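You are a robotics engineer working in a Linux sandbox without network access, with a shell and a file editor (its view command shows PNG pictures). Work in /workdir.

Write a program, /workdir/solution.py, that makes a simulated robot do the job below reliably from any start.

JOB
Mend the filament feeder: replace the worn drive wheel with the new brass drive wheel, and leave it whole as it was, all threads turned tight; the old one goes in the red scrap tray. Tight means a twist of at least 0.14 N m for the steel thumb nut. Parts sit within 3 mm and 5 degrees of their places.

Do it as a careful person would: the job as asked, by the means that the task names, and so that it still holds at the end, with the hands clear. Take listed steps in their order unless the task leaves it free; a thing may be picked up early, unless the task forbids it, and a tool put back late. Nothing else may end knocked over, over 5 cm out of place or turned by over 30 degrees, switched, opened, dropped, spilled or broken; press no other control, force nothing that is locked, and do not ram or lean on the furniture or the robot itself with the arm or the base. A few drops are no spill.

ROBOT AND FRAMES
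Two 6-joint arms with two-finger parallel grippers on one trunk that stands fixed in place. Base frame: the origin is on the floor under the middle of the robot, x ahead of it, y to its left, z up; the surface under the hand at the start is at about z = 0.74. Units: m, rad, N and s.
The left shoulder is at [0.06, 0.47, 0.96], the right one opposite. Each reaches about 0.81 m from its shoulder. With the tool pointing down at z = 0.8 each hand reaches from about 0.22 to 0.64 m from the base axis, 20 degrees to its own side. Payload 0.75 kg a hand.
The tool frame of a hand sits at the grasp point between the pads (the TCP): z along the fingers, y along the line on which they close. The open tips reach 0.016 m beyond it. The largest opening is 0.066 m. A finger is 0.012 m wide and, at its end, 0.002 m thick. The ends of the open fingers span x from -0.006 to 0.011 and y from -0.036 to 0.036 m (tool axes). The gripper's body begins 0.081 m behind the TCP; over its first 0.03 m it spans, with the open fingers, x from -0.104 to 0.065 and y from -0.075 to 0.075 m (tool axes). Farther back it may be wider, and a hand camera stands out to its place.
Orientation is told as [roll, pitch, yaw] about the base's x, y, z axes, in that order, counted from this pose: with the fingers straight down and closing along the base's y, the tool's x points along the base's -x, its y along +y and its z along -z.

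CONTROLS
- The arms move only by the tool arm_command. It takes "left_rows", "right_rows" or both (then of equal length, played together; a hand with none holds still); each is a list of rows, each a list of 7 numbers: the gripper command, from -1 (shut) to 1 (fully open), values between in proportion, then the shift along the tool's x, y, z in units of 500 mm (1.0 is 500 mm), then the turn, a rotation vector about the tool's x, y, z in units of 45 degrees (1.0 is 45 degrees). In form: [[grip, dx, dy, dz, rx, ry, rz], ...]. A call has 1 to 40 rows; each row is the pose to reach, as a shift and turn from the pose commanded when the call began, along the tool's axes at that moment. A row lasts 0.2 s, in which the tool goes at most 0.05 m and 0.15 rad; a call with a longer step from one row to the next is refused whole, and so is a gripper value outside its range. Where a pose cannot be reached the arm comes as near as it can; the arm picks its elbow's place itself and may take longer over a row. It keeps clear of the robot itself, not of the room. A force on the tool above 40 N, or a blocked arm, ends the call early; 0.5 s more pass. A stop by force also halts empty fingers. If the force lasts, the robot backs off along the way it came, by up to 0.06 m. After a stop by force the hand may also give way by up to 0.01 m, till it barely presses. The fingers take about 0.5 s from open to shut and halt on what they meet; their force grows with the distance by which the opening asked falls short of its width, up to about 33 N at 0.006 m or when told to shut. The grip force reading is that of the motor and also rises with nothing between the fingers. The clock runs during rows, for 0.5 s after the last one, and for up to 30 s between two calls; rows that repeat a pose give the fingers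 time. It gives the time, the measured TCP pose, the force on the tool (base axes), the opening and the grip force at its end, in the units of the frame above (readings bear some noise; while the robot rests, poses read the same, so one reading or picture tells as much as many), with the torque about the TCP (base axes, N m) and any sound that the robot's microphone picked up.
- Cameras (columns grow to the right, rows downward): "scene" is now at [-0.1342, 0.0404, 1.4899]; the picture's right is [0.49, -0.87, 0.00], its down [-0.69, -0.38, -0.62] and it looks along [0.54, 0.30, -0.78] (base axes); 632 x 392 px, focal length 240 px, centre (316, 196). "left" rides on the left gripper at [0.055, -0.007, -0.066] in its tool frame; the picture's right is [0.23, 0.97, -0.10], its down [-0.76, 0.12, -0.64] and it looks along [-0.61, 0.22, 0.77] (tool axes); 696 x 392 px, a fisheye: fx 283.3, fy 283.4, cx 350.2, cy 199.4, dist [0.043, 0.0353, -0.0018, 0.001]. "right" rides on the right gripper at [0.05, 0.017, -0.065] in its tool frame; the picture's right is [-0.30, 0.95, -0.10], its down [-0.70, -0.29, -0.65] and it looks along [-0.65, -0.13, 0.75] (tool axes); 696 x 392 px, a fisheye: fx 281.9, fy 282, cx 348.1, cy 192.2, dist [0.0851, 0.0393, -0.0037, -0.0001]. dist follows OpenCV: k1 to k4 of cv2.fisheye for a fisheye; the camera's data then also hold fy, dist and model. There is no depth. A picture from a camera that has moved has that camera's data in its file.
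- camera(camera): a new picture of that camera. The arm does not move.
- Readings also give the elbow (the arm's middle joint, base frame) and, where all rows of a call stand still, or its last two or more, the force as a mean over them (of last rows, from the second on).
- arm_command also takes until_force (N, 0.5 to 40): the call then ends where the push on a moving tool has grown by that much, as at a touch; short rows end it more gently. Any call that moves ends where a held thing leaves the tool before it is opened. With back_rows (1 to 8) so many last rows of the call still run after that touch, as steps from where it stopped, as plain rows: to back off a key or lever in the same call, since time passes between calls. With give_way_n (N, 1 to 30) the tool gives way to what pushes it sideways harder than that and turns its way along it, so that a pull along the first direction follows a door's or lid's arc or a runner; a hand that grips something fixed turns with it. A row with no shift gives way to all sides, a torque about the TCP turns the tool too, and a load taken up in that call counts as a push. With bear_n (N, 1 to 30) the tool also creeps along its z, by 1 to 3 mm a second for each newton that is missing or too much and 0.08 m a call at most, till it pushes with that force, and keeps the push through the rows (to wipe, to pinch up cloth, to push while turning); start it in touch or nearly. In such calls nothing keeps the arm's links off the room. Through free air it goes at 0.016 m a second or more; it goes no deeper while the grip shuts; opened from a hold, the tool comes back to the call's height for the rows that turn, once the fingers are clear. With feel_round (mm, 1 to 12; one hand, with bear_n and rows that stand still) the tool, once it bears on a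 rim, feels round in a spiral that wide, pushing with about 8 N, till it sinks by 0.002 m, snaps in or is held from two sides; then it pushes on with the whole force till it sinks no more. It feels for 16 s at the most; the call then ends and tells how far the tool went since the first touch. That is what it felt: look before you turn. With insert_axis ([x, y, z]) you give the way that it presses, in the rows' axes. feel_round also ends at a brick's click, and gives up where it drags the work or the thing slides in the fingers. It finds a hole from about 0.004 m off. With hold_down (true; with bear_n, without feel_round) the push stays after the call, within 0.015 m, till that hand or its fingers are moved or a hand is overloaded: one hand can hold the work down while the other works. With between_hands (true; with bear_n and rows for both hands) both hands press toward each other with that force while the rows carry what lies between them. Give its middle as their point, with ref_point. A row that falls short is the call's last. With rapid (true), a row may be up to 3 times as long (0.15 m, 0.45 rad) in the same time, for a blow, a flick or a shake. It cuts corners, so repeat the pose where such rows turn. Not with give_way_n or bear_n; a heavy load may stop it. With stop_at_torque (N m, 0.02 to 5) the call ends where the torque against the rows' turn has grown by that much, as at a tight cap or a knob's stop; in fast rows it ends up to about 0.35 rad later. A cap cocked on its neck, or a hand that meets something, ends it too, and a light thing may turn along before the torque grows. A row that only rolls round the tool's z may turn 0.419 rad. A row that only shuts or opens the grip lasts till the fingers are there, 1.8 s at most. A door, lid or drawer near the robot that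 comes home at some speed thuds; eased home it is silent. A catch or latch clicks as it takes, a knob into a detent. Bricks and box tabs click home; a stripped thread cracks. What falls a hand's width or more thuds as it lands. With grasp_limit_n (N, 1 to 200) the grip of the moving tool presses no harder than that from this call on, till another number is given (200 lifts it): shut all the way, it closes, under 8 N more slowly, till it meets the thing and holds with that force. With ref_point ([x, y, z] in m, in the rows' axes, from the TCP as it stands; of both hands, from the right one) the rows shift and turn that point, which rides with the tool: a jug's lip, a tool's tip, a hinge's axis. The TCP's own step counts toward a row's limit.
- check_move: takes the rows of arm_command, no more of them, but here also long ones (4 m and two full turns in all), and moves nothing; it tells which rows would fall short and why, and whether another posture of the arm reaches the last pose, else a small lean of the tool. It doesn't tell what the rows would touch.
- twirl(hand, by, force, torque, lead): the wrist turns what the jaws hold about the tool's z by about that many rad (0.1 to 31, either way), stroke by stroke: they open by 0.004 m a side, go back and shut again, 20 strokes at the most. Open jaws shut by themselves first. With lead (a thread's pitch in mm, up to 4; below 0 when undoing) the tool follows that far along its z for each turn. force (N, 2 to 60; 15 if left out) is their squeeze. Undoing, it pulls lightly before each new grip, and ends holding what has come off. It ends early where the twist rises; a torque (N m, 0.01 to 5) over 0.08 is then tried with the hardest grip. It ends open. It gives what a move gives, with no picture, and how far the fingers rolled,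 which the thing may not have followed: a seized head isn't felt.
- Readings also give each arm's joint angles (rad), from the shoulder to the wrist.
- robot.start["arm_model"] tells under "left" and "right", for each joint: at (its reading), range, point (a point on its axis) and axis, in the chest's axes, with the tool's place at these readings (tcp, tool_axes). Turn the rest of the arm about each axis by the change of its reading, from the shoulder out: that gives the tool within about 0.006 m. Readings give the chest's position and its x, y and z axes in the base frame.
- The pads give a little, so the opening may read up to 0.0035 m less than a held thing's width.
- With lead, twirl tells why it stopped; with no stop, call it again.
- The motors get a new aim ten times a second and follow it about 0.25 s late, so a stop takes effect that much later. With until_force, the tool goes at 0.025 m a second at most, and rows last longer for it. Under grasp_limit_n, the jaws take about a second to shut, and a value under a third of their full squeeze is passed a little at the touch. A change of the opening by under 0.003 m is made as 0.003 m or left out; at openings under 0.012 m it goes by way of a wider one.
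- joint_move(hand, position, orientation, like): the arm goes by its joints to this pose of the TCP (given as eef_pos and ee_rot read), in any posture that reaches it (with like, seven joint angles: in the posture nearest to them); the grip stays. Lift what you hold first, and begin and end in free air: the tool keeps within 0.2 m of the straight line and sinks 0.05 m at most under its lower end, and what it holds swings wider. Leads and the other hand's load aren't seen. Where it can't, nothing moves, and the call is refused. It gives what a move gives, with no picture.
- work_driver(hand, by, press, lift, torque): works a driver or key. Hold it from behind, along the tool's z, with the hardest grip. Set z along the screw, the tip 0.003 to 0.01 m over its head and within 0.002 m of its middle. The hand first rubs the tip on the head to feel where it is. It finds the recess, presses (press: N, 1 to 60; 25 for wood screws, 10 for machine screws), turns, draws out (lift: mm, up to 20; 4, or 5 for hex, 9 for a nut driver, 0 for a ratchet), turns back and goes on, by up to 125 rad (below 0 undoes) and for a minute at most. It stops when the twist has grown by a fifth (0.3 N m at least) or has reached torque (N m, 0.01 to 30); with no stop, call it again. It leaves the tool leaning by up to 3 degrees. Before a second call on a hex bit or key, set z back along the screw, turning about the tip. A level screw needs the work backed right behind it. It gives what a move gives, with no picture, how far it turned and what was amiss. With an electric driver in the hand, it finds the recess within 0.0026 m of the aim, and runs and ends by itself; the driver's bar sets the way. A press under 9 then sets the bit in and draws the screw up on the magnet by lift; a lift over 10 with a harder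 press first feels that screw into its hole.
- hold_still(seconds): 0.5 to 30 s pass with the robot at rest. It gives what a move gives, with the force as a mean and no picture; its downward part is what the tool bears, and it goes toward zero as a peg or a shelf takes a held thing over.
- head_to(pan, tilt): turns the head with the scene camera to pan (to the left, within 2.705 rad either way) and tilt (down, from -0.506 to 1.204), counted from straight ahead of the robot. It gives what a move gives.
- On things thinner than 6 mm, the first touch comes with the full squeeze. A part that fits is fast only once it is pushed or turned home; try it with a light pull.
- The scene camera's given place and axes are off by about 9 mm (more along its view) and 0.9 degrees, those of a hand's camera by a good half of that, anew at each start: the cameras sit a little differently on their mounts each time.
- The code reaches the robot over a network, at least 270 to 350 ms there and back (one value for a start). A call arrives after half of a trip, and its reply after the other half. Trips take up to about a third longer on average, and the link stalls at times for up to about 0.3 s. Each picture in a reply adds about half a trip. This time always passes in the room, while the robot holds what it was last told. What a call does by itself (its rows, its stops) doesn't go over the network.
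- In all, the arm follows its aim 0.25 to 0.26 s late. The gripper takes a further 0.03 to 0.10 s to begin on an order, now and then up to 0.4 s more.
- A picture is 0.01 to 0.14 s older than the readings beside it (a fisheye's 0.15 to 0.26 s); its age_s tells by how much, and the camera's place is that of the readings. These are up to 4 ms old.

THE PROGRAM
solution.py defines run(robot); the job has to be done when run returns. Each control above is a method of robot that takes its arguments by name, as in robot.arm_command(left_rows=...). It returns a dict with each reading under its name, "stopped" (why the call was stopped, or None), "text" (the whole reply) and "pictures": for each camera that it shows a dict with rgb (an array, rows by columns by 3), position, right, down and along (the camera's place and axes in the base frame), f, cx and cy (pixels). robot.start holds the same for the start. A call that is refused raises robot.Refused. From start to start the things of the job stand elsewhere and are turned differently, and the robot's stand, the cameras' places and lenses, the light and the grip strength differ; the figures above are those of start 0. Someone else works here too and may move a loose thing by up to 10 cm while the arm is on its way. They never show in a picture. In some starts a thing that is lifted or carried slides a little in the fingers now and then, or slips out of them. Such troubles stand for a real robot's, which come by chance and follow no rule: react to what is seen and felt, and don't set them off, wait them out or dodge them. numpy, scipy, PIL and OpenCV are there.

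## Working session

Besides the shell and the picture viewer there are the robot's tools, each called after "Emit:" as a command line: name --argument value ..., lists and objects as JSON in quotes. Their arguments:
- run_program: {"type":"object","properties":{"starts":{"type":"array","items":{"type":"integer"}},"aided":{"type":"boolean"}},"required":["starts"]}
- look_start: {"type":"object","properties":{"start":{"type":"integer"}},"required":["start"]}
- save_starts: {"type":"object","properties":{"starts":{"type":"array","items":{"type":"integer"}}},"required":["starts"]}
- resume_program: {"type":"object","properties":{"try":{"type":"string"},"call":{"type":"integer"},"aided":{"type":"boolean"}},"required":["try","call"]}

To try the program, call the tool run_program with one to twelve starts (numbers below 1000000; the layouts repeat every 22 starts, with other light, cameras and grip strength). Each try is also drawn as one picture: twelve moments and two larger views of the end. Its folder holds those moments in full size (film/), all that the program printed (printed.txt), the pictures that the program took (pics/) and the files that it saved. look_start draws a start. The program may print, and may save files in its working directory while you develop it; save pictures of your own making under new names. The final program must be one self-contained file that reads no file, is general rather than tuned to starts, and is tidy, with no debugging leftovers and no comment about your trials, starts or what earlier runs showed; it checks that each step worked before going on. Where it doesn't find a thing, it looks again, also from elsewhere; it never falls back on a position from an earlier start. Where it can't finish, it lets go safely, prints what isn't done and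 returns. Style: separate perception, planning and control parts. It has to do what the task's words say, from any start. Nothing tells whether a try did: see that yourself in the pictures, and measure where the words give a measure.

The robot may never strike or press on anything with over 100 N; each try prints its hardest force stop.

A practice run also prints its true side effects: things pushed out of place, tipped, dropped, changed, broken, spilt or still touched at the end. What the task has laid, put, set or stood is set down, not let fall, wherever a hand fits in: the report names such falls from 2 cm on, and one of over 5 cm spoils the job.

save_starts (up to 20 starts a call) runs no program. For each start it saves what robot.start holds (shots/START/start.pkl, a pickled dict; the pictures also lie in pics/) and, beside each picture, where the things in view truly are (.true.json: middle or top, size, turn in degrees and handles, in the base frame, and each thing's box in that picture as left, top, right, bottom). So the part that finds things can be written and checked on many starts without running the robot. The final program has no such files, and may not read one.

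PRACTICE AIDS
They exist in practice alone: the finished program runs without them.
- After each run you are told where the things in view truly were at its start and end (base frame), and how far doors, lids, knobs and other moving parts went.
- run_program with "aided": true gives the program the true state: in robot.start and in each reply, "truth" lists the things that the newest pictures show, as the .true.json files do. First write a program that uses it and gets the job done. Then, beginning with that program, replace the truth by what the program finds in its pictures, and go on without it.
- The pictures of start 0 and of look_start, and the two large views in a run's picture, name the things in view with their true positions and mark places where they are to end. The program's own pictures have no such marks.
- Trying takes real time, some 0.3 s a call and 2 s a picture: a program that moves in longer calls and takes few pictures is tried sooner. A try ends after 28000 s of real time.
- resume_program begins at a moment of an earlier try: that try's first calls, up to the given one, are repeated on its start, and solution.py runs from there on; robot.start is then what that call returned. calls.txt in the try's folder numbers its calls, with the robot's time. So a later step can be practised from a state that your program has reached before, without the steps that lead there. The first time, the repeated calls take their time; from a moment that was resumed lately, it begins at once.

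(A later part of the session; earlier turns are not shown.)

View /tmp/m.png

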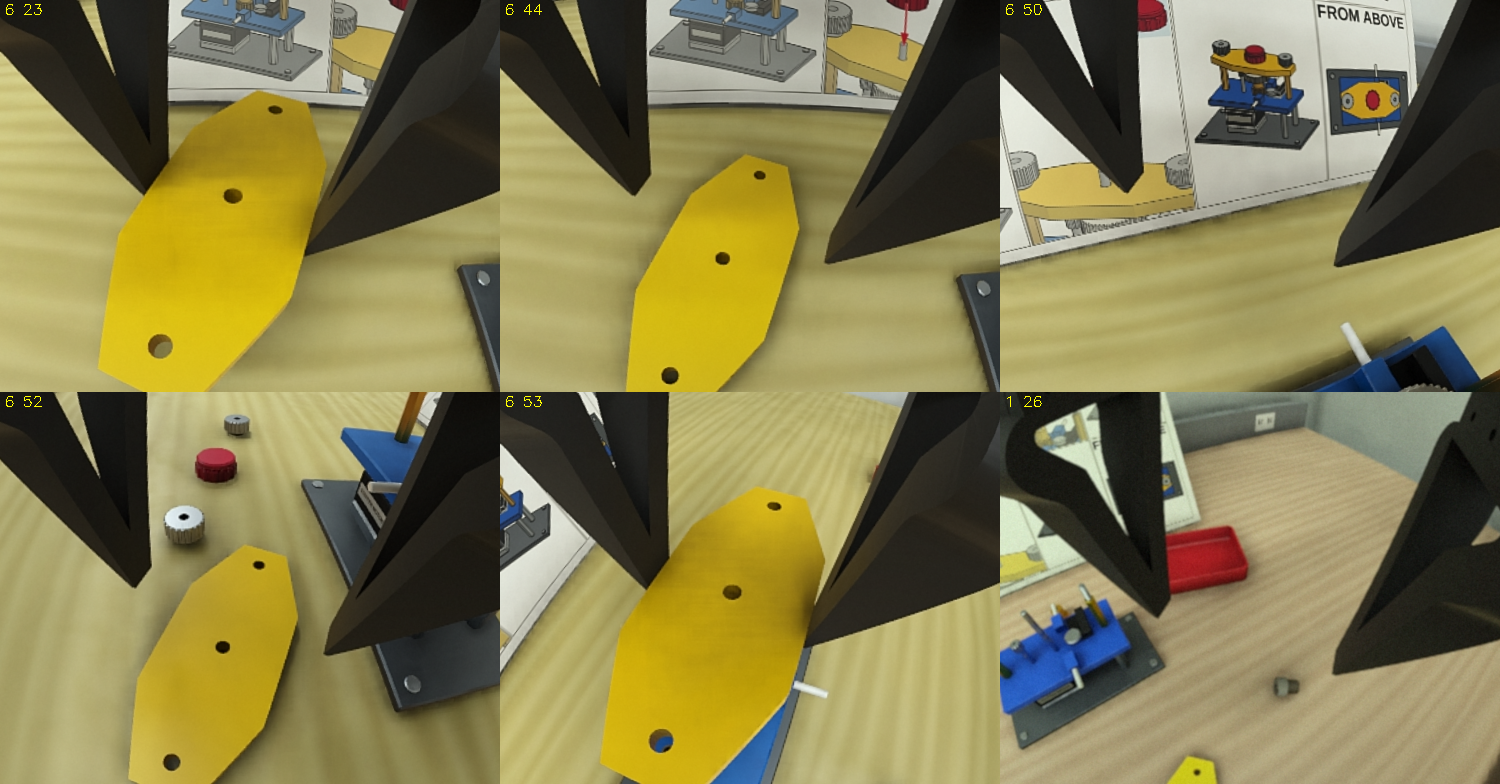

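```bash
cd /workdir && wc -l src/*.py dev/*.py && cat mk.sh && cat src/10_geometry.py src/15_models.py
```

```text
   156 src/10_geometry.py
   111 src/15_models.py
   220 src/20_vision.py
   200 src/30_finders.py
    84 src/40_calibration.py
   235 src/50_bench.py
   175 src/60_arm.py
   174 src/70_hand.py
   160 src/75_fitter.py
   237 src/80_job.py
     2 dev/all.py
    22 dev/ba1.py
     6 dev/ba2.py
    26 dev/balib.py
    47 dev/base.py
    10 dev/cam0.py
     9 dev/crop.py
    28 dev/e1.py
    11 dev/e10.py
    18 dev/e11.py
    27 dev/e12.py
    14 dev/e13.py
    18 dev/e14.py
    11 dev/e15.py
    23 dev/e16.py
    17 dev/e2.py
    11 dev/e3.py
    22 dev/e4.py
    24 dev/e5.py
    16 dev/e6.py
    31 dev/e7.py
    13 dev/e8.py
    15 dev/e9.py
    21 dev/err1.py
    47 dev/fitfinger.py
    13 dev/grid.py
    47 dev/lib.py
    10 dev/mktruth.py
    15 dev/mont.py
   210 dev/old_arm.py
    58 dev/ops.py
    13 dev/plot.py
    28 dev/pm.py
    13 dev/tab2.py
    94 dev/util.py
  2742 total
#!/bin/bash
# usage: mk.sh [extra.py]   development build with logging
cd /workdir; cat src/[0-9]*.py dev/lib.py "$@" > solution.py; python -m py_compile solution.py
from functools import cached_property

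import cv2
import numpy as np
from scipy.optimize import least_squares
from scipy.spatial.transform import Rotation

UP = np.array([0.0, 0.0, 1.0])
TOOL_DOWN = np.diag([-1.0, 1.0, -1.0])


# ======================================================================================
# Geometry. Lengths are millimetres, angles radians, poses 4 x 4 matrices.
# ======================================================================================

def unit(v):
    v = np.asarray(v, float)
    return v / np.maximum(np.linalg.norm(v, axis=-1, keepdims=True), 1e-12)


def rotation(vector):
    return cv2.Rodrigues(np.array(vector, float))[0]


def rotation_vector(matrix):
    return Rotation.from_matrix(matrix).as_rotvec()


def pose_of(position=(0, 0, 0), axes=None):
    pose = np.eye(4)
    pose[:3, 3] = position
    if axes is not None:
        pose[:3, :3] = axes
    return pose


def inverse(pose):
    return pose_of(-pose[:3, :3].T @ pose[:3, 3], pose[:3, :3].T)


def transform(pose, points):
    return np.asarray(points, float) @ pose[:3, :3].T + pose[:3, 3]


def shifted(pose, shift):
    return pose_of(pose[:3, 3] + shift, pose[:3, :3])


def raised(pose, height):
    return shifted(pose, height * UP)


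def turned(pose, vector, pivot):
    """The pose after a rotation about a point."""
    turn = rotation(vector)
    return pose_of(turn @ (pose[:3, 3] - pivot) + pivot, turn @ pose[:3, :3])


def angle_between(a, b):
    return float(np.arccos(np.clip(unit(a) @ unit(b), -1, 1)))


def turn_between(a, b):
    """Rotation vector of the shortest turn from direction a to direction b."""
    return unit(np.cross(a, b)) * angle_between(a, b)


def wrapped(angle, period=2 * np.pi):
    return (angle + period / 2) % period - period / 2


def heading_of(vector):
    return float(np.arctan2(vector[1], vector[0]))


def direction(heading):
    return np.array([np.cos(heading), np.sin(heading), 0.0])


def pose_between(a, b, share):
    turn = rotation_vector(b[:3, :3] @ a[:3, :3].T)
    return pose_of(a[:3, 3] + share * (b[:3, 3] - a[:3, 3]), rotation(share * turn) @ a[:3, :3])


def pose_gap(a, b):
    """Shift and rotation vector that lead from pose a to pose b."""
    return np.r_[b[:3, 3] - a[:3, 3], rotation_vector(b[:3, :3] @ a[:3, :3].T)]


def distance(a, b):
    """How far apart two poses are, a radian counting as 100 mm."""
    return float(np.linalg.norm(pose_gap(a, b) * [1, 1, 1, 100, 100, 100]))


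def poses_along(a, b, step, turn_step=0.11):
    gap = pose_gap(a, b)
    count = max(1, int(np.ceil(max(np.linalg.norm(gap[:3]) / step, np.linalg.norm(gap[3:]) / turn_step))))
    return [pose_between(a, b, (k + 1) / count) for k in range(count)]


class Solid:
    """A convex solid between two rings of corners, each counter-clockwise seen from +z."""

    def __init__(self, low, high, material, traced=True):
        n = len(low)
        self.material, self.traced = material, traced
        self.corners = np.vstack([low, high]).astype(float)
        low, high = self.corners[:n], self.corners[n:]
        i = np.arange(n)
        j = (i + 1) % n
        sides = unit(np.cross(high[j] - low[i], high[i] - low[j]))
        caps = unit([-np.cross(low, low[j]).sum(0), np.cross(high, high[j]).sum(0)])
        self.normals = np.vstack([sides, caps])
        self.offsets = (self.normals @ self.corners.T).max(1)
        self.edges = np.vstack([np.c_[i, j], np.c_[i + n, j + n], np.c_[j, j + n]])
        self.faces = np.vstack([np.c_[i, np.full(n, n)], np.c_[i, np.full(n, n + 1)], np.c_[i, j]])
        self.middle = self.corners.mean(0)
        self.radius = np.linalg.norm(self.corners - self.middle, axis=1).max()

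    def silhouette(self, eye):
        facing = self.normals @ eye > self.offsets
        return self.edges[facing[self.faces[:, 0]] != facing[self.faces[:, 1]]]

    def ranges(self, eye, rays):
        """How far each unit ray from the eye runs before it meets the solid (inf for a miss)."""
        out = np.full(len(rays), np.inf)
        to_middle = self.middle - eye
        near = to_middle @ to_middle - (rays @ to_middle) ** 2 < self.radius ** 2
        if near.any():
            slope = rays[near] @ self.normals.T
            reach = (self.offsets - self.normals @ eye) / np.where(np.abs(slope) < 1e-9, 1e-9, slope)
            enter = np.where(slope < 0, reach, -np.inf).max(1)
            leave = np.where(slope >= 0, reach, np.inf).min(1)
            out[near] = np.where((enter < leave) & (leave > 0), enter, np.inf)
        return out

    def distances(self, points):
        """At least so far is each point from the solid; negative inside it."""
        return (points @ self.normals.T - self.offsets).max(1)


def prism(polygon, bottom, top, material, traced=True):
    polygon = np.asarray(polygon, float)
    ones = np.ones((len(polygon), 1))
    return Solid(np.hstack([polygon, bottom * ones]), np.hstack([polygon, top * ones]), material, traced)


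def box(x, y, z, material, traced=True):
    return prism([(x[0], y[0]), (x[1], y[0]), (x[1], y[1]), (x[0], y[1])], z[0], z[1], material, traced)


def cylinder(radius, z, material, at=(0, 0), traced=True):
    sides = 16 if radius < 5 else 32
    angles = np.arange(sides) * 2 * np.pi / sides
    radius = radius / np.cos(np.pi / sides) ** (2 / 3)
    return prism(radius * np.c_[np.cos(angles), np.sin(angles)] + at, z[0], z[1], material, traced)


# ======================================================================================
# Models of the feeder, its parts and the hand. The feeder and its parts share one scale,
# which is measured; a part's origin is the middle of its underside.
# ======================================================================================

USUAL_SCALE, USUAL_TABLE = 0.97, 740.0
STUD, PIN_TOP = 48.0, 110.0
FINGERTIP, WIDEST = 16.0, 66.0


def bore(top, at=(0, 0)):
    return cylinder(2.8, (top - 0.3, top + 0.02), "dark", at)


def tube(near, far):
    angles = np.arange(8) * np.pi / 4
    rings = [np.c_[10 + 2 * np.cos(angles), np.full(8, y), 59 - 2 * np.sin(angles)] for y in sorted((near, far))]
    return Solid(*rings, "white")


def scaled(solids, scale, shift=(0, 0, 0), traced=True):
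    return [Solid(*np.split((solid.corners + shift) * scale, 2), solid.material, solid.traced and traced)
            for solid in solids]


class Kind:
    """A kind of part. The jaws take it by its width at its waist, and no lower than its hem."""

    def __init__(self, name, solids, width, waist, hem=1.5, is_round=True):
        self.name, self.solids, self.width, self.waist, self.hem = name, solids, width, waist, hem
        self.is_round, self.material = is_round, solids[0].material
        corners = np.vstack([solid.corners for solid in solids])
        self.height, self.radius = corners[:, 2].max(), np.hypot(*corners[:, :2].T).max()


def drive_wheel(name, material):
    return Kind(name, [cylinder(8.8, (0, 9), material), cylinder(7.0, (9, 22), material), bore(22)], 14.0, 16.0, 10.5)


COVER_OUTLINE = [(59, -11), (59, 11), (25, 25), (-25, 25), (-59, 11), (-59, -11), (-25, -25), (25, -25)]
NEW_WHEEL = drive_wheel("brass drive wheel", "brass")
WORN_WHEEL = drive_wheel("worn drive wheel", "worn")
GEAR = Kind("white gear", [cylinder(17.3, (0, 9), "white"), cylinder(6.5, (9, 16), "white"), bore(16)], 35.0, 5.5)
COVER = Kind("cover", [prism(COVER_OUTLINE, 0, 8, "yellow")] + [bore(8, (u, 0)) for u in (-STUD, 0, STUD)],
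             50.0, 5.5, is_round=False)
NUT = Kind("thumb nut", [cylinder(10.4, (5, 14), "steel"), cylinder(6.0, (0, 5), "steel"), bore(14)], 21.0, 8.0)
KNOB = Kind("red hand wheel", [cylinder(13.7, (0, 12), "red")], 27.5, 6.0)

FRAME = [box((-80, 80), (-42, 42), (0, 5), "dark"), box((-59.6, 59.6), (-31.8, 31.8), (46, 54), "blue"),
         box((-44, -1), (-21, 21), (5, 46), "motor", False), cylinder(2.5, (54, PIN_TOP), "pin", traced=False),
         cylinder(5.5, (54, 85), "pin", (-23, 0), False), box((10, 38), (-14, 14), (54, 66), "idler", False)]
for side in (-1, 1):
    FRAME += [cylinder(4.0, (54, 93), "post", (side * STUD, 0)), tube(side * 32, side * 50),
              cylinder(2.5, (93, PIN_TOP), "pin", (side * STUD, 0), False),
              box((5, 15), sorted((side * 16, side * 32)), (54, 63), "blue")]


class Tray:
    FLOOR, RIM = 4.0, 28.0

    def __init__(self, pose, size):
        self.pose, self.size = pose, size
        x, y = size / 2
        self.solids = [box(sorted((side * x, side * (x - 4))), (-y, y), (0, self.RIM), "red") for side in (1, -1)]
        self.solids += [box((-x, x), sorted((side * y, side * (y - 4))), (0, self.RIM), "red") for side in (1, -1)]

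    def holds(self, point):
        return bool((np.abs(transform(inverse(self.pose), point)[:2]) < self.size / 2 - 5).all())


def leaflet_solids(right, left):
    def ring(front, back, z):
        return np.array([(front, right, z), (back, right, z), (back, left, z), (front, left, z)])

    return [Solid(ring(-8, 220, 0), ring(120, 160, 295), "paper", False)]


def finger_solids(gap):
    def ring(side, left, right, inner, outer, z):
        corners = np.array([(left, inner, z), (right, inner, z), (right, outer, z), (left, outer, z)])
        return ((corners + (0, gap / 2, 0)) * (1, side, 1))[::side]

    solids = []
    for side in (1, -1):
        solids += [Solid(ring(side, -12.2, 14.1, 2.84, 14.84, -14), ring(side, -1.9, 8.0, 0, 1.6, FINGERTIP), "finger"),
                   Solid(ring(side, -32, 28, 3, 33, -52), ring(side, -12.7, 14.6, 2.5, 15.8, -13), "finger", False)]
    return solids


def block_points(low, high, step):
    """Points on a tapering block whose ends are given as (x from, x to, y from, y to, z)."""
    points, layers = [], int(np.ceil(abs(high[4] - low[4]) / step))
    for layer, (x0, x1, y0, y1, z) in enumerate(np.linspace(low, high, layers + 1)):
        xs, ys = (np.linspace(a, b, int(np.ceil((b - a) / step)) + 1) for a, b in ((x0, x1), (y0, y1)))
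        points += [(x, y, z) for x in xs for y in ys if layer in (0, layers) or x in (x0, x1) or y in (y0, y1)]
    return np.array(points)


FINGER_POINTS = np.vstack([block_points((-3, 9, 0, 2, FINGERTIP), (-13, 15, 2, 15, -14), 5),
                           block_points((-13, 15, 2, 15, -14), (-28, 28, 3, 27, -52), 8)])
BODY_POINTS = np.vstack([block_points((-24, 24, -75, 75, -62), (-24, 24, -75, 75, -95), 10),
                         block_points((-106, -40, -24, 24, -81), (-106, -40, -24, 24, -135), 12),
                         block_points((-35, 35, -35, 35, -95), (-55, 55, -55, 55, -230), 35)])
CAMERA_POINTS = block_points((-12, 18, -13, 13, 7), (-12, 18, -13, 13, -18), 8)


def hand_points(gap, camera):
    finger = FINGER_POINTS + (0, gap / 2, 0)
    return np.vstack([finger, finger * (1, -1, 1), BODY_POINTS, CAMERA_POINTS + camera])
```

```bash
cd /workdir && cat src/20_vision.py src/30_finders.py
```

```text
# ======================================================================================
# Perception: fitting solid models to the edges of a picture.
# ======================================================================================

class Picture:
    """One picture with its lens."""

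    def __init__(self, shot):
        self.rgb = cv2.GaussianBlur(np.asarray(shot["rgb"], np.float32), (0, 0), 0.6)
        self.focal = np.array([shot["f"], shot.get("fy", shot["f"])])
        self.centre = np.array([shot["cx"], shot["cy"]])
        self.bend = np.array(shot["dist"], float) if shot.get("model") == "fisheye" else None
        axes = Rotation.from_matrix(np.array([shot["right"], shot["down"], shot["along"]]).T).as_matrix()
        self.told_pose = pose_of(1000 * np.array(shot["position"], float), axes)
        self.size = np.array(self.rgb.shape[1::-1])

    def _bent(self, angle):
        if self.bend is None:
            return np.tan(np.minimum(angle, 1.5))
        k, a2 = self.bend, np.minimum(angle, 1.5) ** 2
        return angle * (1 + a2 * (k[0] + a2 * (k[1] + a2 * (k[2] + a2 * k[3]))))

    def project(self, points):
        side = np.hypot(points[..., 0], points[..., 1]) + 1e-9
        scale = self._bent(np.arctan2(side, points[..., 2])) / side
        return points[..., :2] * scale[..., None] * self.focal + self.centre

    def rays(self, pixels):
        flat = (np.asarray(pixels, float) - self.centre) / self.focal
        radius = np.linalg.norm(flat, axis=-1, keepdims=True) + 1e-9
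        table = np.linspace(0, 1.45, 600)
        angle = np.interp(radius, self._bent(table), table)
        return np.concatenate([flat / radius * np.sin(angle), np.cos(angle)], -1)

    def shows(self, pixels, margin=4):
        inside = ((pixels >= margin) & (pixels <= self.size - 1 - margin)).all(-1)
        return inside & (self.rays(pixels)[..., 2] > 0.45)

    def colours(self, pixels):
        pixels = np.asarray(pixels, np.float32)
        grid = pixels.reshape(len(pixels), -1, 2)
        out = cv2.remap(self.rgb, grid, None, cv2.INTER_CUBIC, borderMode=cv2.BORDER_REPLICATE)
        return np.maximum(out, 0).reshape(pixels.shape[:-1] + (3,))


def tints(rgb):
    """Measures that are high on each of the materials that colour or darkness tells apart."""
    r, g, b = np.moveaxis(np.log(rgb + 12.0), -1, 0)
    warm = (r + g) / 2 - b
    return {"blue": b - r, "red": r - g, "yellow": warm, "brass": warm, "dark": -(r + g + b) / 3,
            "finger": -np.maximum(np.maximum(r, g), b)}


class Body:
    """Solids with their pose in the camera's frame."""

    def __init__(self, solids, pose):
        self.solids, self.pose = solids, pose


def first_hits(bodies, rays):
    """Range and material of what each ray from the camera meets first."""
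    ranges = np.full(len(rays), np.inf)
    materials = np.full(len(rays), "", dtype="U8")
    for body in bodies:
        eye, local = inverse(body.pose)[:3, 3], rays @ body.pose[:3, :3]
        for solid in body.solids:
            reach = solid.ranges(eye, local)
            nearer = reach < ranges - 1e-3
            ranges[nearer], materials[nearer] = reach[nearer], solid.material
    return ranges, materials


class Outline:
    """Points on the visible outline of a body, and the edges that the picture has across it."""

    STEP = 0.5

    def __init__(self, picture, body, others=(), spacing=4.0):
        self.picture = picture
        eye = inverse(body.pose)[:3, 3]
        starts, ends, middles, self.source = [], [], [], []
        for index, solid in enumerate(body.solids):
            if solid.traced:
                edges = solid.silhouette(eye)
                starts.append(solid.corners[edges[:, 0]])
                ends.append(solid.corners[edges[:, 1]])
                middles.append(np.tile(solid.middle, (len(edges), 1)))
                self.source.append(np.c_[np.full(len(edges), index), edges])
        starts, ends, middles = np.vstack(starts), np.vstack(ends), np.vstack(middles)

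        def pixels_of(points):
            return picture.project(transform(body.pose, points))

        lengths = np.minimum(np.linalg.norm(pixels_of(ends) - pixels_of(starts), axis=1), 600)
        total = np.r_[0, np.cumsum(lengths)]
        marks = np.arange(spacing / 2, total[-1], spacing)
        edge = np.searchsorted(total, marks) - 1
        share = ((marks - total[edge]) / lengths[edge])[:, None]
        points = starts[edge] + share * (ends - starts)[edge]
        pixels = pixels_of(points)
        along = unit(pixels_of(points + 0.05 * unit(ends - starts)[edge]) - pixels)
        normals = np.c_[along[:, 1], -along[:, 0]]
        inward = pixels_of(points + 0.05 * unit(middles[edge] - points)) - pixels
        normals *= -np.sign((normals * inward).sum(1))[:, None]

        bodies = [body, *others]
        seen = transform(body.pose, points)
        depth = np.linalg.norm(seen, axis=1)
        own = np.array([solid.material for solid in body.solids], dtype="U8")[np.vstack(self.source)[edge, 0]]
        hits = [first_hits(bodies, picture.rays(pixels + k * normals)) for k in (-2.0, 0.3, 3.0)]
        keep = picture.shows(pixels) & (seen[:, 2] > 0) & (hits[1][0] > depth - 1.0) & (hits[2][0] > depth - 4.0)
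        keep &= (hits[0][1] == own) & (hits[1][1] != own) & (hits[2][1] == hits[1][1])
        self.source = np.c_[np.vstack(self.source)[edge], share][keep]
        self.points, self.pixels, self.normals = points[keep], pixels[keep], normals[keep]
        self.inner, self.outer = own[keep], hits[2][1][keep]

    def __len__(self):
        return len(self.points)

    def search(self, reach):
        """Rates every place within reach (pixels) across the outline as the edge looked for."""
        side = int(round(2.0 / self.STEP))
        count = int(np.ceil(reach / self.STEP)) + side
        across = np.arange(-count, count + 1) * self.STEP
        along = np.c_[-self.normals[:, 1], self.normals[:, 0]]
        line = self.pixels[:, None] + across[:, None] * self.normals[:, None]
        rgb = np.mean([self.picture.colours(line + k * along[:, None]) for k in (-1.0, 0.0, 1.0)], 0)
        slope = np.linalg.norm(rgb[:, 2:] - rgb[:, :-2], axis=2)[:, side - 1:1 - side]
        before, after = tints(rgb[:, :-2 * side]), tints(rgb[:, 2 * side:])
        known, change = np.zeros(len(self), bool), np.zeros_like(slope)
        for name in before:
            for materials, sign in ((self.inner, 1), (self.outer, -1)):
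                rows = (materials == name) & ~known
                change[rows] = sign * (before[name] - after[name])[rows]
                known |= rows
        level = rgb[:, side:-side].mean(2) + 30
        rating = np.clip((slope / level - 0.04) / 0.12, 0, 1)
        rating *= np.where(known[:, None], np.clip((change - 0.08) / 0.25, 0, 1), 0.5)
        left, mid, right = slope[:, :-2], slope[:, 1:-1], slope[:, 2:]
        peak = (mid > left) & (mid >= right)
        fine = np.where(peak, (left - right) / (2 * np.minimum(left + right - 2 * mid, -1e-6)), 0)
        self.offsets = across[side + 1:-side - 1] + fine * self.STEP
        self.ratings = np.where(peak, rating[:, 1:-1], 0)
        return self

    def best_shift(self, reach):
        """The shift of the whole outline, within reach, that lays most of it on rated edges."""
        smooth = cv2.GaussianBlur(self.ratings.astype(np.float32), (13, 1), 2.5)
        steps = np.arange(-reach, reach + 0.1, 1.0)
        shifts = np.array([(x, y) for x in steps for y in steps if np.hypot(x, y) <= reach])
        columns = np.round(shifts @ self.normals.T / self.STEP).astype(int) + smooth.shape[1] // 2
        votes = smooth[np.arange(len(self)), np.clip(columns, 0, smooth.shape[1] - 1)].sum(1)
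        return shifts[np.argmax(votes * (1 - 0.2 * (shifts ** 2).sum(1) / reach ** 2))]

    def matches(self, expected, spread):
        """For each point, the edge near where it is expected, and a weight for it."""
        weights = self.ratings * np.exp(-0.5 * ((self.offsets - expected[:, None]) / spread) ** 2)
        rows, best = np.arange(len(self)), weights.argmax(1)
        return self.offsets[rows, best], weights[rows, best]


class Fit:
    """A pose fitted in the camera's frame, its covariance, and the share of the outline that was found.

    Where the camera's own pose is known, placed is the same pose in the base frame.
    """

    def __init__(self, pose, support=0.0, count=0, covariance=None):
        self.pose, self.support, self.count, self.placed = pose, support, count, None
        self.covariance = np.eye(6) * 1e4 if covariance is None else covariance


def belief(shift, turn, axes=None):
    """Information matrix for standard deviations of shift and turn along the given axes."""
    axes = np.eye(3) if axes is None else axes
    matrix = np.zeros((6, 6))
    matrix[:3, :3] = axes @ np.diag(np.broadcast_to(shift, 3) ** -2.0) @ axes.T
    matrix[3:, 3:] = axes @ np.diag(np.broadcast_to(turn, 3) ** -2.0) @ axes.T
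    return matrix


def fit_pose(picture, body, others, prior, reach, pivot=(0, 0, 0), spacing=4.0):
    """Moves a body so that its outline lies on the picture's edges.

    The body's pose is the first guess, right to within reach (pixels); prior is the information
    that the guess carries about the pivot (a point of the body) and the axes.
    """
    guess = body.pose
    body = Body(body.solids, guess)
    anchor = transform(guess, pivot)
    stages = [(reach, [4.0, 3.0, 2.5]), (6, [2.5, 2.0, 1.5]), (4, [1.5, 1.0, 0.8, 0.8])]
    for stage, (span, spreads) in enumerate(stages):
        outline = Outline(picture, body, others, spacing)
        if len(outline) < 8:
            return Fit(guess)
        outline.search(span + (6 if stage == 0 else 0))
        expected = np.zeros(len(outline))
        if stage == 0 and reach > 3:
            expected = outline.normals @ outline.best_shift(reach)
        for spread in spreads:
            for _ in range(2):
                found, weights = outline.matches(expected, spread)
                seen, centre = transform(body.pose, outline.points), transform(body.pose, pivot)
                pixels = picture.project(seen)
                slope = np.stack([((picture.project(seen + 0.01 * e) - pixels) * outline.normals).sum(1) / 0.01
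                                  for e in np.eye(3)], 1)
                rows = np.hstack([slope, np.cross(seen - centre, slope)])
                error = found - ((pixels - outline.pixels) * outline.normals).sum(1)
                weights = weights * spacing / (4.0 * max(spread, 1.0) ** 2)
                drift = np.r_[centre - anchor, rotation_vector(body.pose[:3, :3] @ guess[:3, :3].T)]
                information = rows.T @ (rows * weights[:, None]) + prior
                step = np.linalg.solve(information, rows.T @ (weights * error) - prior @ drift)
                body.pose = shifted(turned(body.pose, step[3:], centre), step[:3])
                expected = found - error + rows @ step
    found, weights = outline.matches(expected, 1.5)
    hit = (np.abs(found - expected) < 1.2) & (weights > 0.1)
    return Fit(body.pose, float(hit.mean()), int(hit.sum()), np.linalg.inv(information))


# ======================================================================================
# Perception: finding things by their colours.
# ======================================================================================

class Grid:
    """Square cells on the table around a point."""

    def __init__(self, middle, half, cell):
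        xs, ys = (np.arange(-h, h + 0.1, cell) + m for m, h in zip(middle, np.broadcast_to(half, 2)))
        self.cell, self.places = cell, np.stack(np.meshgrid(xs, ys, indexing="ij"), -1)

    def points(self, z):
        return np.concatenate([self.places, np.full(self.places.shape[:2] + (1,), z)], -1)

    def holds(self, points):
        return ((points[..., :2] >= self.places[0, 0]) & (points[..., :2] <= self.places[-1, -1])).all(-1)


WORK_AREA = Grid((520, 50), (300, 650), 4.0)


def patches(mask, closing=3):
    """The connected patches of a mask, each as its cells (row, column), the largest first."""
    disc = cv2.getStructuringElement(cv2.MORPH_ELLIPSE, (closing, closing))
    count, labels, stats, _ = cv2.connectedComponentsWithStats(
        cv2.morphologyEx(mask.astype(np.uint8), cv2.MORPH_CLOSE, disc))
    order = 1 + np.argsort(-stats[1:, cv2.CC_STAT_AREA])[:40]
    return [np.argwhere(labels == label) for label in order if stats[label, cv2.CC_STAT_AREA] >= 6]


class View(Picture):
    """A picture with the pose that it was taken from, over a table of known height.

    Screens are the known things, as pairs of solids and pose, that may hide the table.
    """

    COARSE = 4

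    def __init__(self, shot, pose, table, screens=()):
        super().__init__(shot)
        self.pose, self.table = self.told_pose if pose is None else pose, table
        self.screens = [self.body(*screen) for screen in screens]

    def body(self, solids, pose):
        return Body(solids, inverse(self.pose) @ pose)

    def pixels_of(self, points):
        return self.project(transform(inverse(self.pose), points))

    def ground(self, pixels, height=0.0):
        """Where the rays of pixels come down to a height above the table."""
        rays, eye = self.rays(pixels) @ self.pose[:3, :3].T, self.pose[:3, 3]
        return eye + rays * (self.table + height - eye[2]) / np.minimum(rays[..., 2:], -1e-3)

    def sample(self, mask, points):
        pixels = self.pixels_of(points)
        column, row = np.moveaxis(np.clip(np.round(pixels).astype(int), 0, self.size - 1), -1, 0)
        return mask[row, column] & ((pixels >= 0) & (pixels <= self.size - 1)).all(-1)

    def fit(self, solids, pose, shift, turn, reach, pivot=(0, 0, 0), axes=None, screens=None):
        """Fits solids from a pose that is right to within shift and turn along the given axes."""
        axes = self.pose[:3, :3].T @ (np.eye(3) if axes is None else axes)
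        screens = self.screens if screens is None else [self.body(*screen) for screen in screens]
        fit = fit_pose(self, self.body(solids, pose), screens, belief(shift, turn, axes), reach, pivot)
        fit.placed = self.pose @ fit.pose
        return fit

    def share_coloured(self, solids, pose):
        """Which share of a part, as far as it would show at this pose, has the part's colour."""
        corners = self.pixels_of(transform(pose, np.vstack([solid.corners for solid in solids])))
        pixels = np.stack(np.meshgrid(*np.linspace(corners.min(0), corners.max(0), 24).T), -1).reshape(-1, 2)
        pixels = pixels[self.shows(pixels)]
        ranges, materials = first_hits([self.body(solids, pose)], self.rays(pixels))
        shown = (materials == solids[0].material) & (ranges < first_hits(self.screens, self.rays(pixels))[0])
        columns, rows = np.round(pixels[shown]).astype(int).T
        return float(self.masks[solids[0].material][rows, columns].mean()) if shown.sum() > 30 else 0.0

    @cached_property
    def unscreened(self):
        """The pixels that look at the work area past the screens."""
        pixels = np.stack(np.meshgrid(*[np.arange(1.5, n, self.COARSE) for n in self.size]), -1)
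        clear = np.isinf(first_hits(self.screens, self.rays(pixels).reshape(-1, 3))[0]).reshape(pixels.shape[:2])
        clear &= self.shows(pixels, 0) & WORK_AREA.holds(self.ground(pixels))
        return cv2.resize(clear.astype(np.uint8), tuple(self.size.tolist()), interpolation=cv2.INTER_NEAREST) > 0

    @cached_property
    def masks(self):
        """For each material, the pixels that differ from the wood around them as it does."""
        r, g, b = np.moveaxis(np.log(cv2.GaussianBlur(self.rgb, (0, 0), 0.7) + 12.0), -1, 0)
        shades = np.stack([r - g, (r + g) / 2 - b, (r + g + b) / 3], -1)
        coarse, usable = (image[2::self.COARSE, 2::self.COARSE] for image in (shades, self.unscreened))
        usable = usable & (coarse[..., 2] > 4.1) & (coarse[..., 0] < 0.6) & (coarse[..., 1] < 1.0)
        wood = typical = np.median(coarse[usable], 0) if usable.any() else np.zeros(3, np.float32)
        for _ in range(3):
            weight = (usable & (np.abs(coarse - wood) < (0.1, 0.1, 0.6)).all(-1)).astype(np.float32)
            wood = ((cv2.GaussianBlur(coarse * weight[..., None], (0, 0), 9) + 0.002 * typical)
                    / (cv2.GaussianBlur(weight, (0, 0), 9) + 0.002)[..., None])
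        red, warm, light = np.moveaxis(shades - cv2.resize(wood, tuple(self.size.tolist())), -1, 0)
        pale = (warm < -0.11) & (warm > -0.75) & (light > -0.8) & (red < 0.3)
        return {"red": red > 0.55, "yellow": (warm > 0.5) & (red < 0.55), "blue": warm < -0.75,
                "brass": (warm > 0.24) & (red < 0.55), "steel": pale, "white": pale,
                "worn": (light < -0.45) & (np.abs(warm + 0.25) < 0.45) & (red < 0.55), "paper": pale & (light > 0),
                "wood": (np.abs(red) < 0.1) & (np.abs(warm) < 0.14) & (light > -0.5)}


def find_feeder(view, scale):
    """A rough pose of the whole feeder, right but for half a turn, or None."""
    def marks(material, z, *places):
        quarter = np.array([(u, v, z) for u, v in places], float)
        return material, scale * np.vstack([quarter * (a, b, 1) for a in (1, -1) for b in (1, -1)])

    signs = [marks("red", 114, (6, 6)), marks("yellow", 101, (20, 17), (28, 4), (32, 15)),
             marks("blue", 52, (20, 29), (50, 27), (57, 18))]
    counters = [marks("yellow", 101, (15, 38), (52, 28), (70, 0)), marks("red", 114, (20, 20))]
    seeds = np.argwhere(view.masks["red"])[:, ::-1]
    seeds = view.ground(seeds[::len(seeds) // 1500 + 1], 114 * scale) - 114 * scale * UP
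    seeds, headings, scores = seeds[WORK_AREA.holds(seeds)], np.arange(0, np.pi, np.pi / 36), []
    if not len(seeds):
        return None
    for heading in headings:
        shares = [view.sample(view.masks[material], seeds[:, None] + points @ rotation(heading * UP).T).mean(1)
                  for material, points in signs + counters]
        scores.append(sum(shares[:len(signs)]) - sum(shares[len(signs):]))
    if np.max(scores) < 1.7:
        return None
    turns, places = np.nonzero(scores > np.max(scores) - 0.12)
    heading = np.angle(-np.exp(2j * headings[turns]).sum()) / 2 - np.pi / 2
    return pose_of(seeds[places].mean(0), rotation(heading * UP))


def rectangle_of(places, z):
    """The smallest rectangle round some places: its pose, long side first, and its size."""
    corners = cv2.boxPoints(cv2.minAreaRect(places.astype(np.float32)))
    sides = sorted(np.diff(corners[:3], axis=0), key=np.linalg.norm, reverse=True)
    return pose_of([*corners.mean(0), z], rotation(heading_of(sides[0]) * UP)), np.linalg.norm(sides, axis=1)


def find_tray(view):
    """The scrap tray, if all of it is in view: what is red both at the table and at its rim."""
    red = view.masks["red"]
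    footprint = view.sample(red, WORK_AREA.points(view.table + 3)) & view.sample(red, WORK_AREA.points(view.table + 20))
    for cells in patches(footprint, 5)[:1]:
        pose, size = rectangle_of(WORK_AREA.places[tuple(cells.T)], view.table)
        if 80 < size[0] < 150 and 55 < size[1] < 115 and len(cells) * WORK_AREA.cell ** 2 > 0.8 * size.prod():
            return Tray(pose, size)
    return None


def find_leaflet(view):
    """The space that the leaflet takes up behind its front edge, as solids and pose, or None."""
    paper = view.sample(view.masks["paper"], WORK_AREA.points(view.table))
    for cells in patches(paper, 7)[:3]:
        places = WORK_AREA.places[tuple(cells.T)]
        front = places[np.unique(cells[:, 1], return_index=True)[1]]
        lines = []
        for heading in np.arange(-0.7, 0.7, 0.01):
            depths = front @ direction(heading)[:2]
            votes = np.exp(-0.5 * ((depths[:, None] - depths) / 3.0) ** 2).sum(1)
            lines.append((votes.max(), heading, depths[votes.argmax()]))
        votes, heading, depth = max(lines)
        if votes * WORK_AREA.cell > 80:
            pose = pose_of(depth * direction(heading) + view.table * UP, rotation(heading * UP))
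            behind, along = ((places - pose[:2, 3]) @ pose[:2, :2]).T
            return leaflet_solids(along[behind < 70].min(), along[behind < 70].max()), pose
    return None


def spot_parts(view, kind, scale, floor=0.0):
    """Rough poses on the table where there is a patch of about this kind's colour and size."""
    poses = []
    for cells in patches(view.masks[kind.material] & view.unscreened, 3 if view.bend is None else 7):
        pixel, height = cells.mean(0)[::-1], floor + scale * kind.height / 2
        corner, right, down = view.ground(pixel + [(0, 0), (1, 0), (0, 1)], height)
        sight = unit(corner - view.pose[:3, 3])
        shadow = np.pi * kind.radius * kind.width / 2 + kind.width * kind.height * np.hypot(*sight[:2]) / -sight[2]
        if 0.3 < len(cells) * np.linalg.norm(np.cross(right - corner, down - corner)) / (scale ** 2 * shadow) < 2.6:
            pose = rectangle_of(view.ground(cells[:, ::-1], height)[:, :2], view.table + floor)[0]
            poses.append(pose_of(np.r_[corner[:2], view.table + floor]) if kind.is_round else pose)
    return poses


def find_parts(view, kind, scale, guesses=(), floor=0.0):
    """The parts of a kind that stand on the table in a close view, as fits, the surest first."""
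    solids, found = scaled(kind.solids, scale), []
    for guess in [*guesses, *spot_parts(view, kind, scale, floor)]:
        fit = view.fit(solids, guess, (10, 10, 0.5), (0.003, 0.003, 0.003 if kind.is_round else 0.2), 16)
        coloured = view.share_coloured(solids, fit.placed)
        log('    cand', kind.name, fit.placed[:3, 3].round(1), 'sup %.2f n %d col %.2f' % (fit.support, fit.count, coloured))  #dev
        if fit.support + coloured > 1.05 and fit.support > 0.25 and fit.count >= 10:
            found.append(fit)
    return sorted(found, key=lambda fit: -fit.support)


def free_room(view):
    """For each cell of the work area, how far it is from anything but bare table."""
    bare = view.sample(view.masks["wood"] & view.unscreened, WORK_AREA.points(view.table))
    bare = np.pad(cv2.medianBlur(bare.astype(np.uint8), 3), 1)
    return cv2.distanceTransform(bare, cv2.DIST_L2, 5)[1:-1, 1:-1] * WORK_AREA.cell
```

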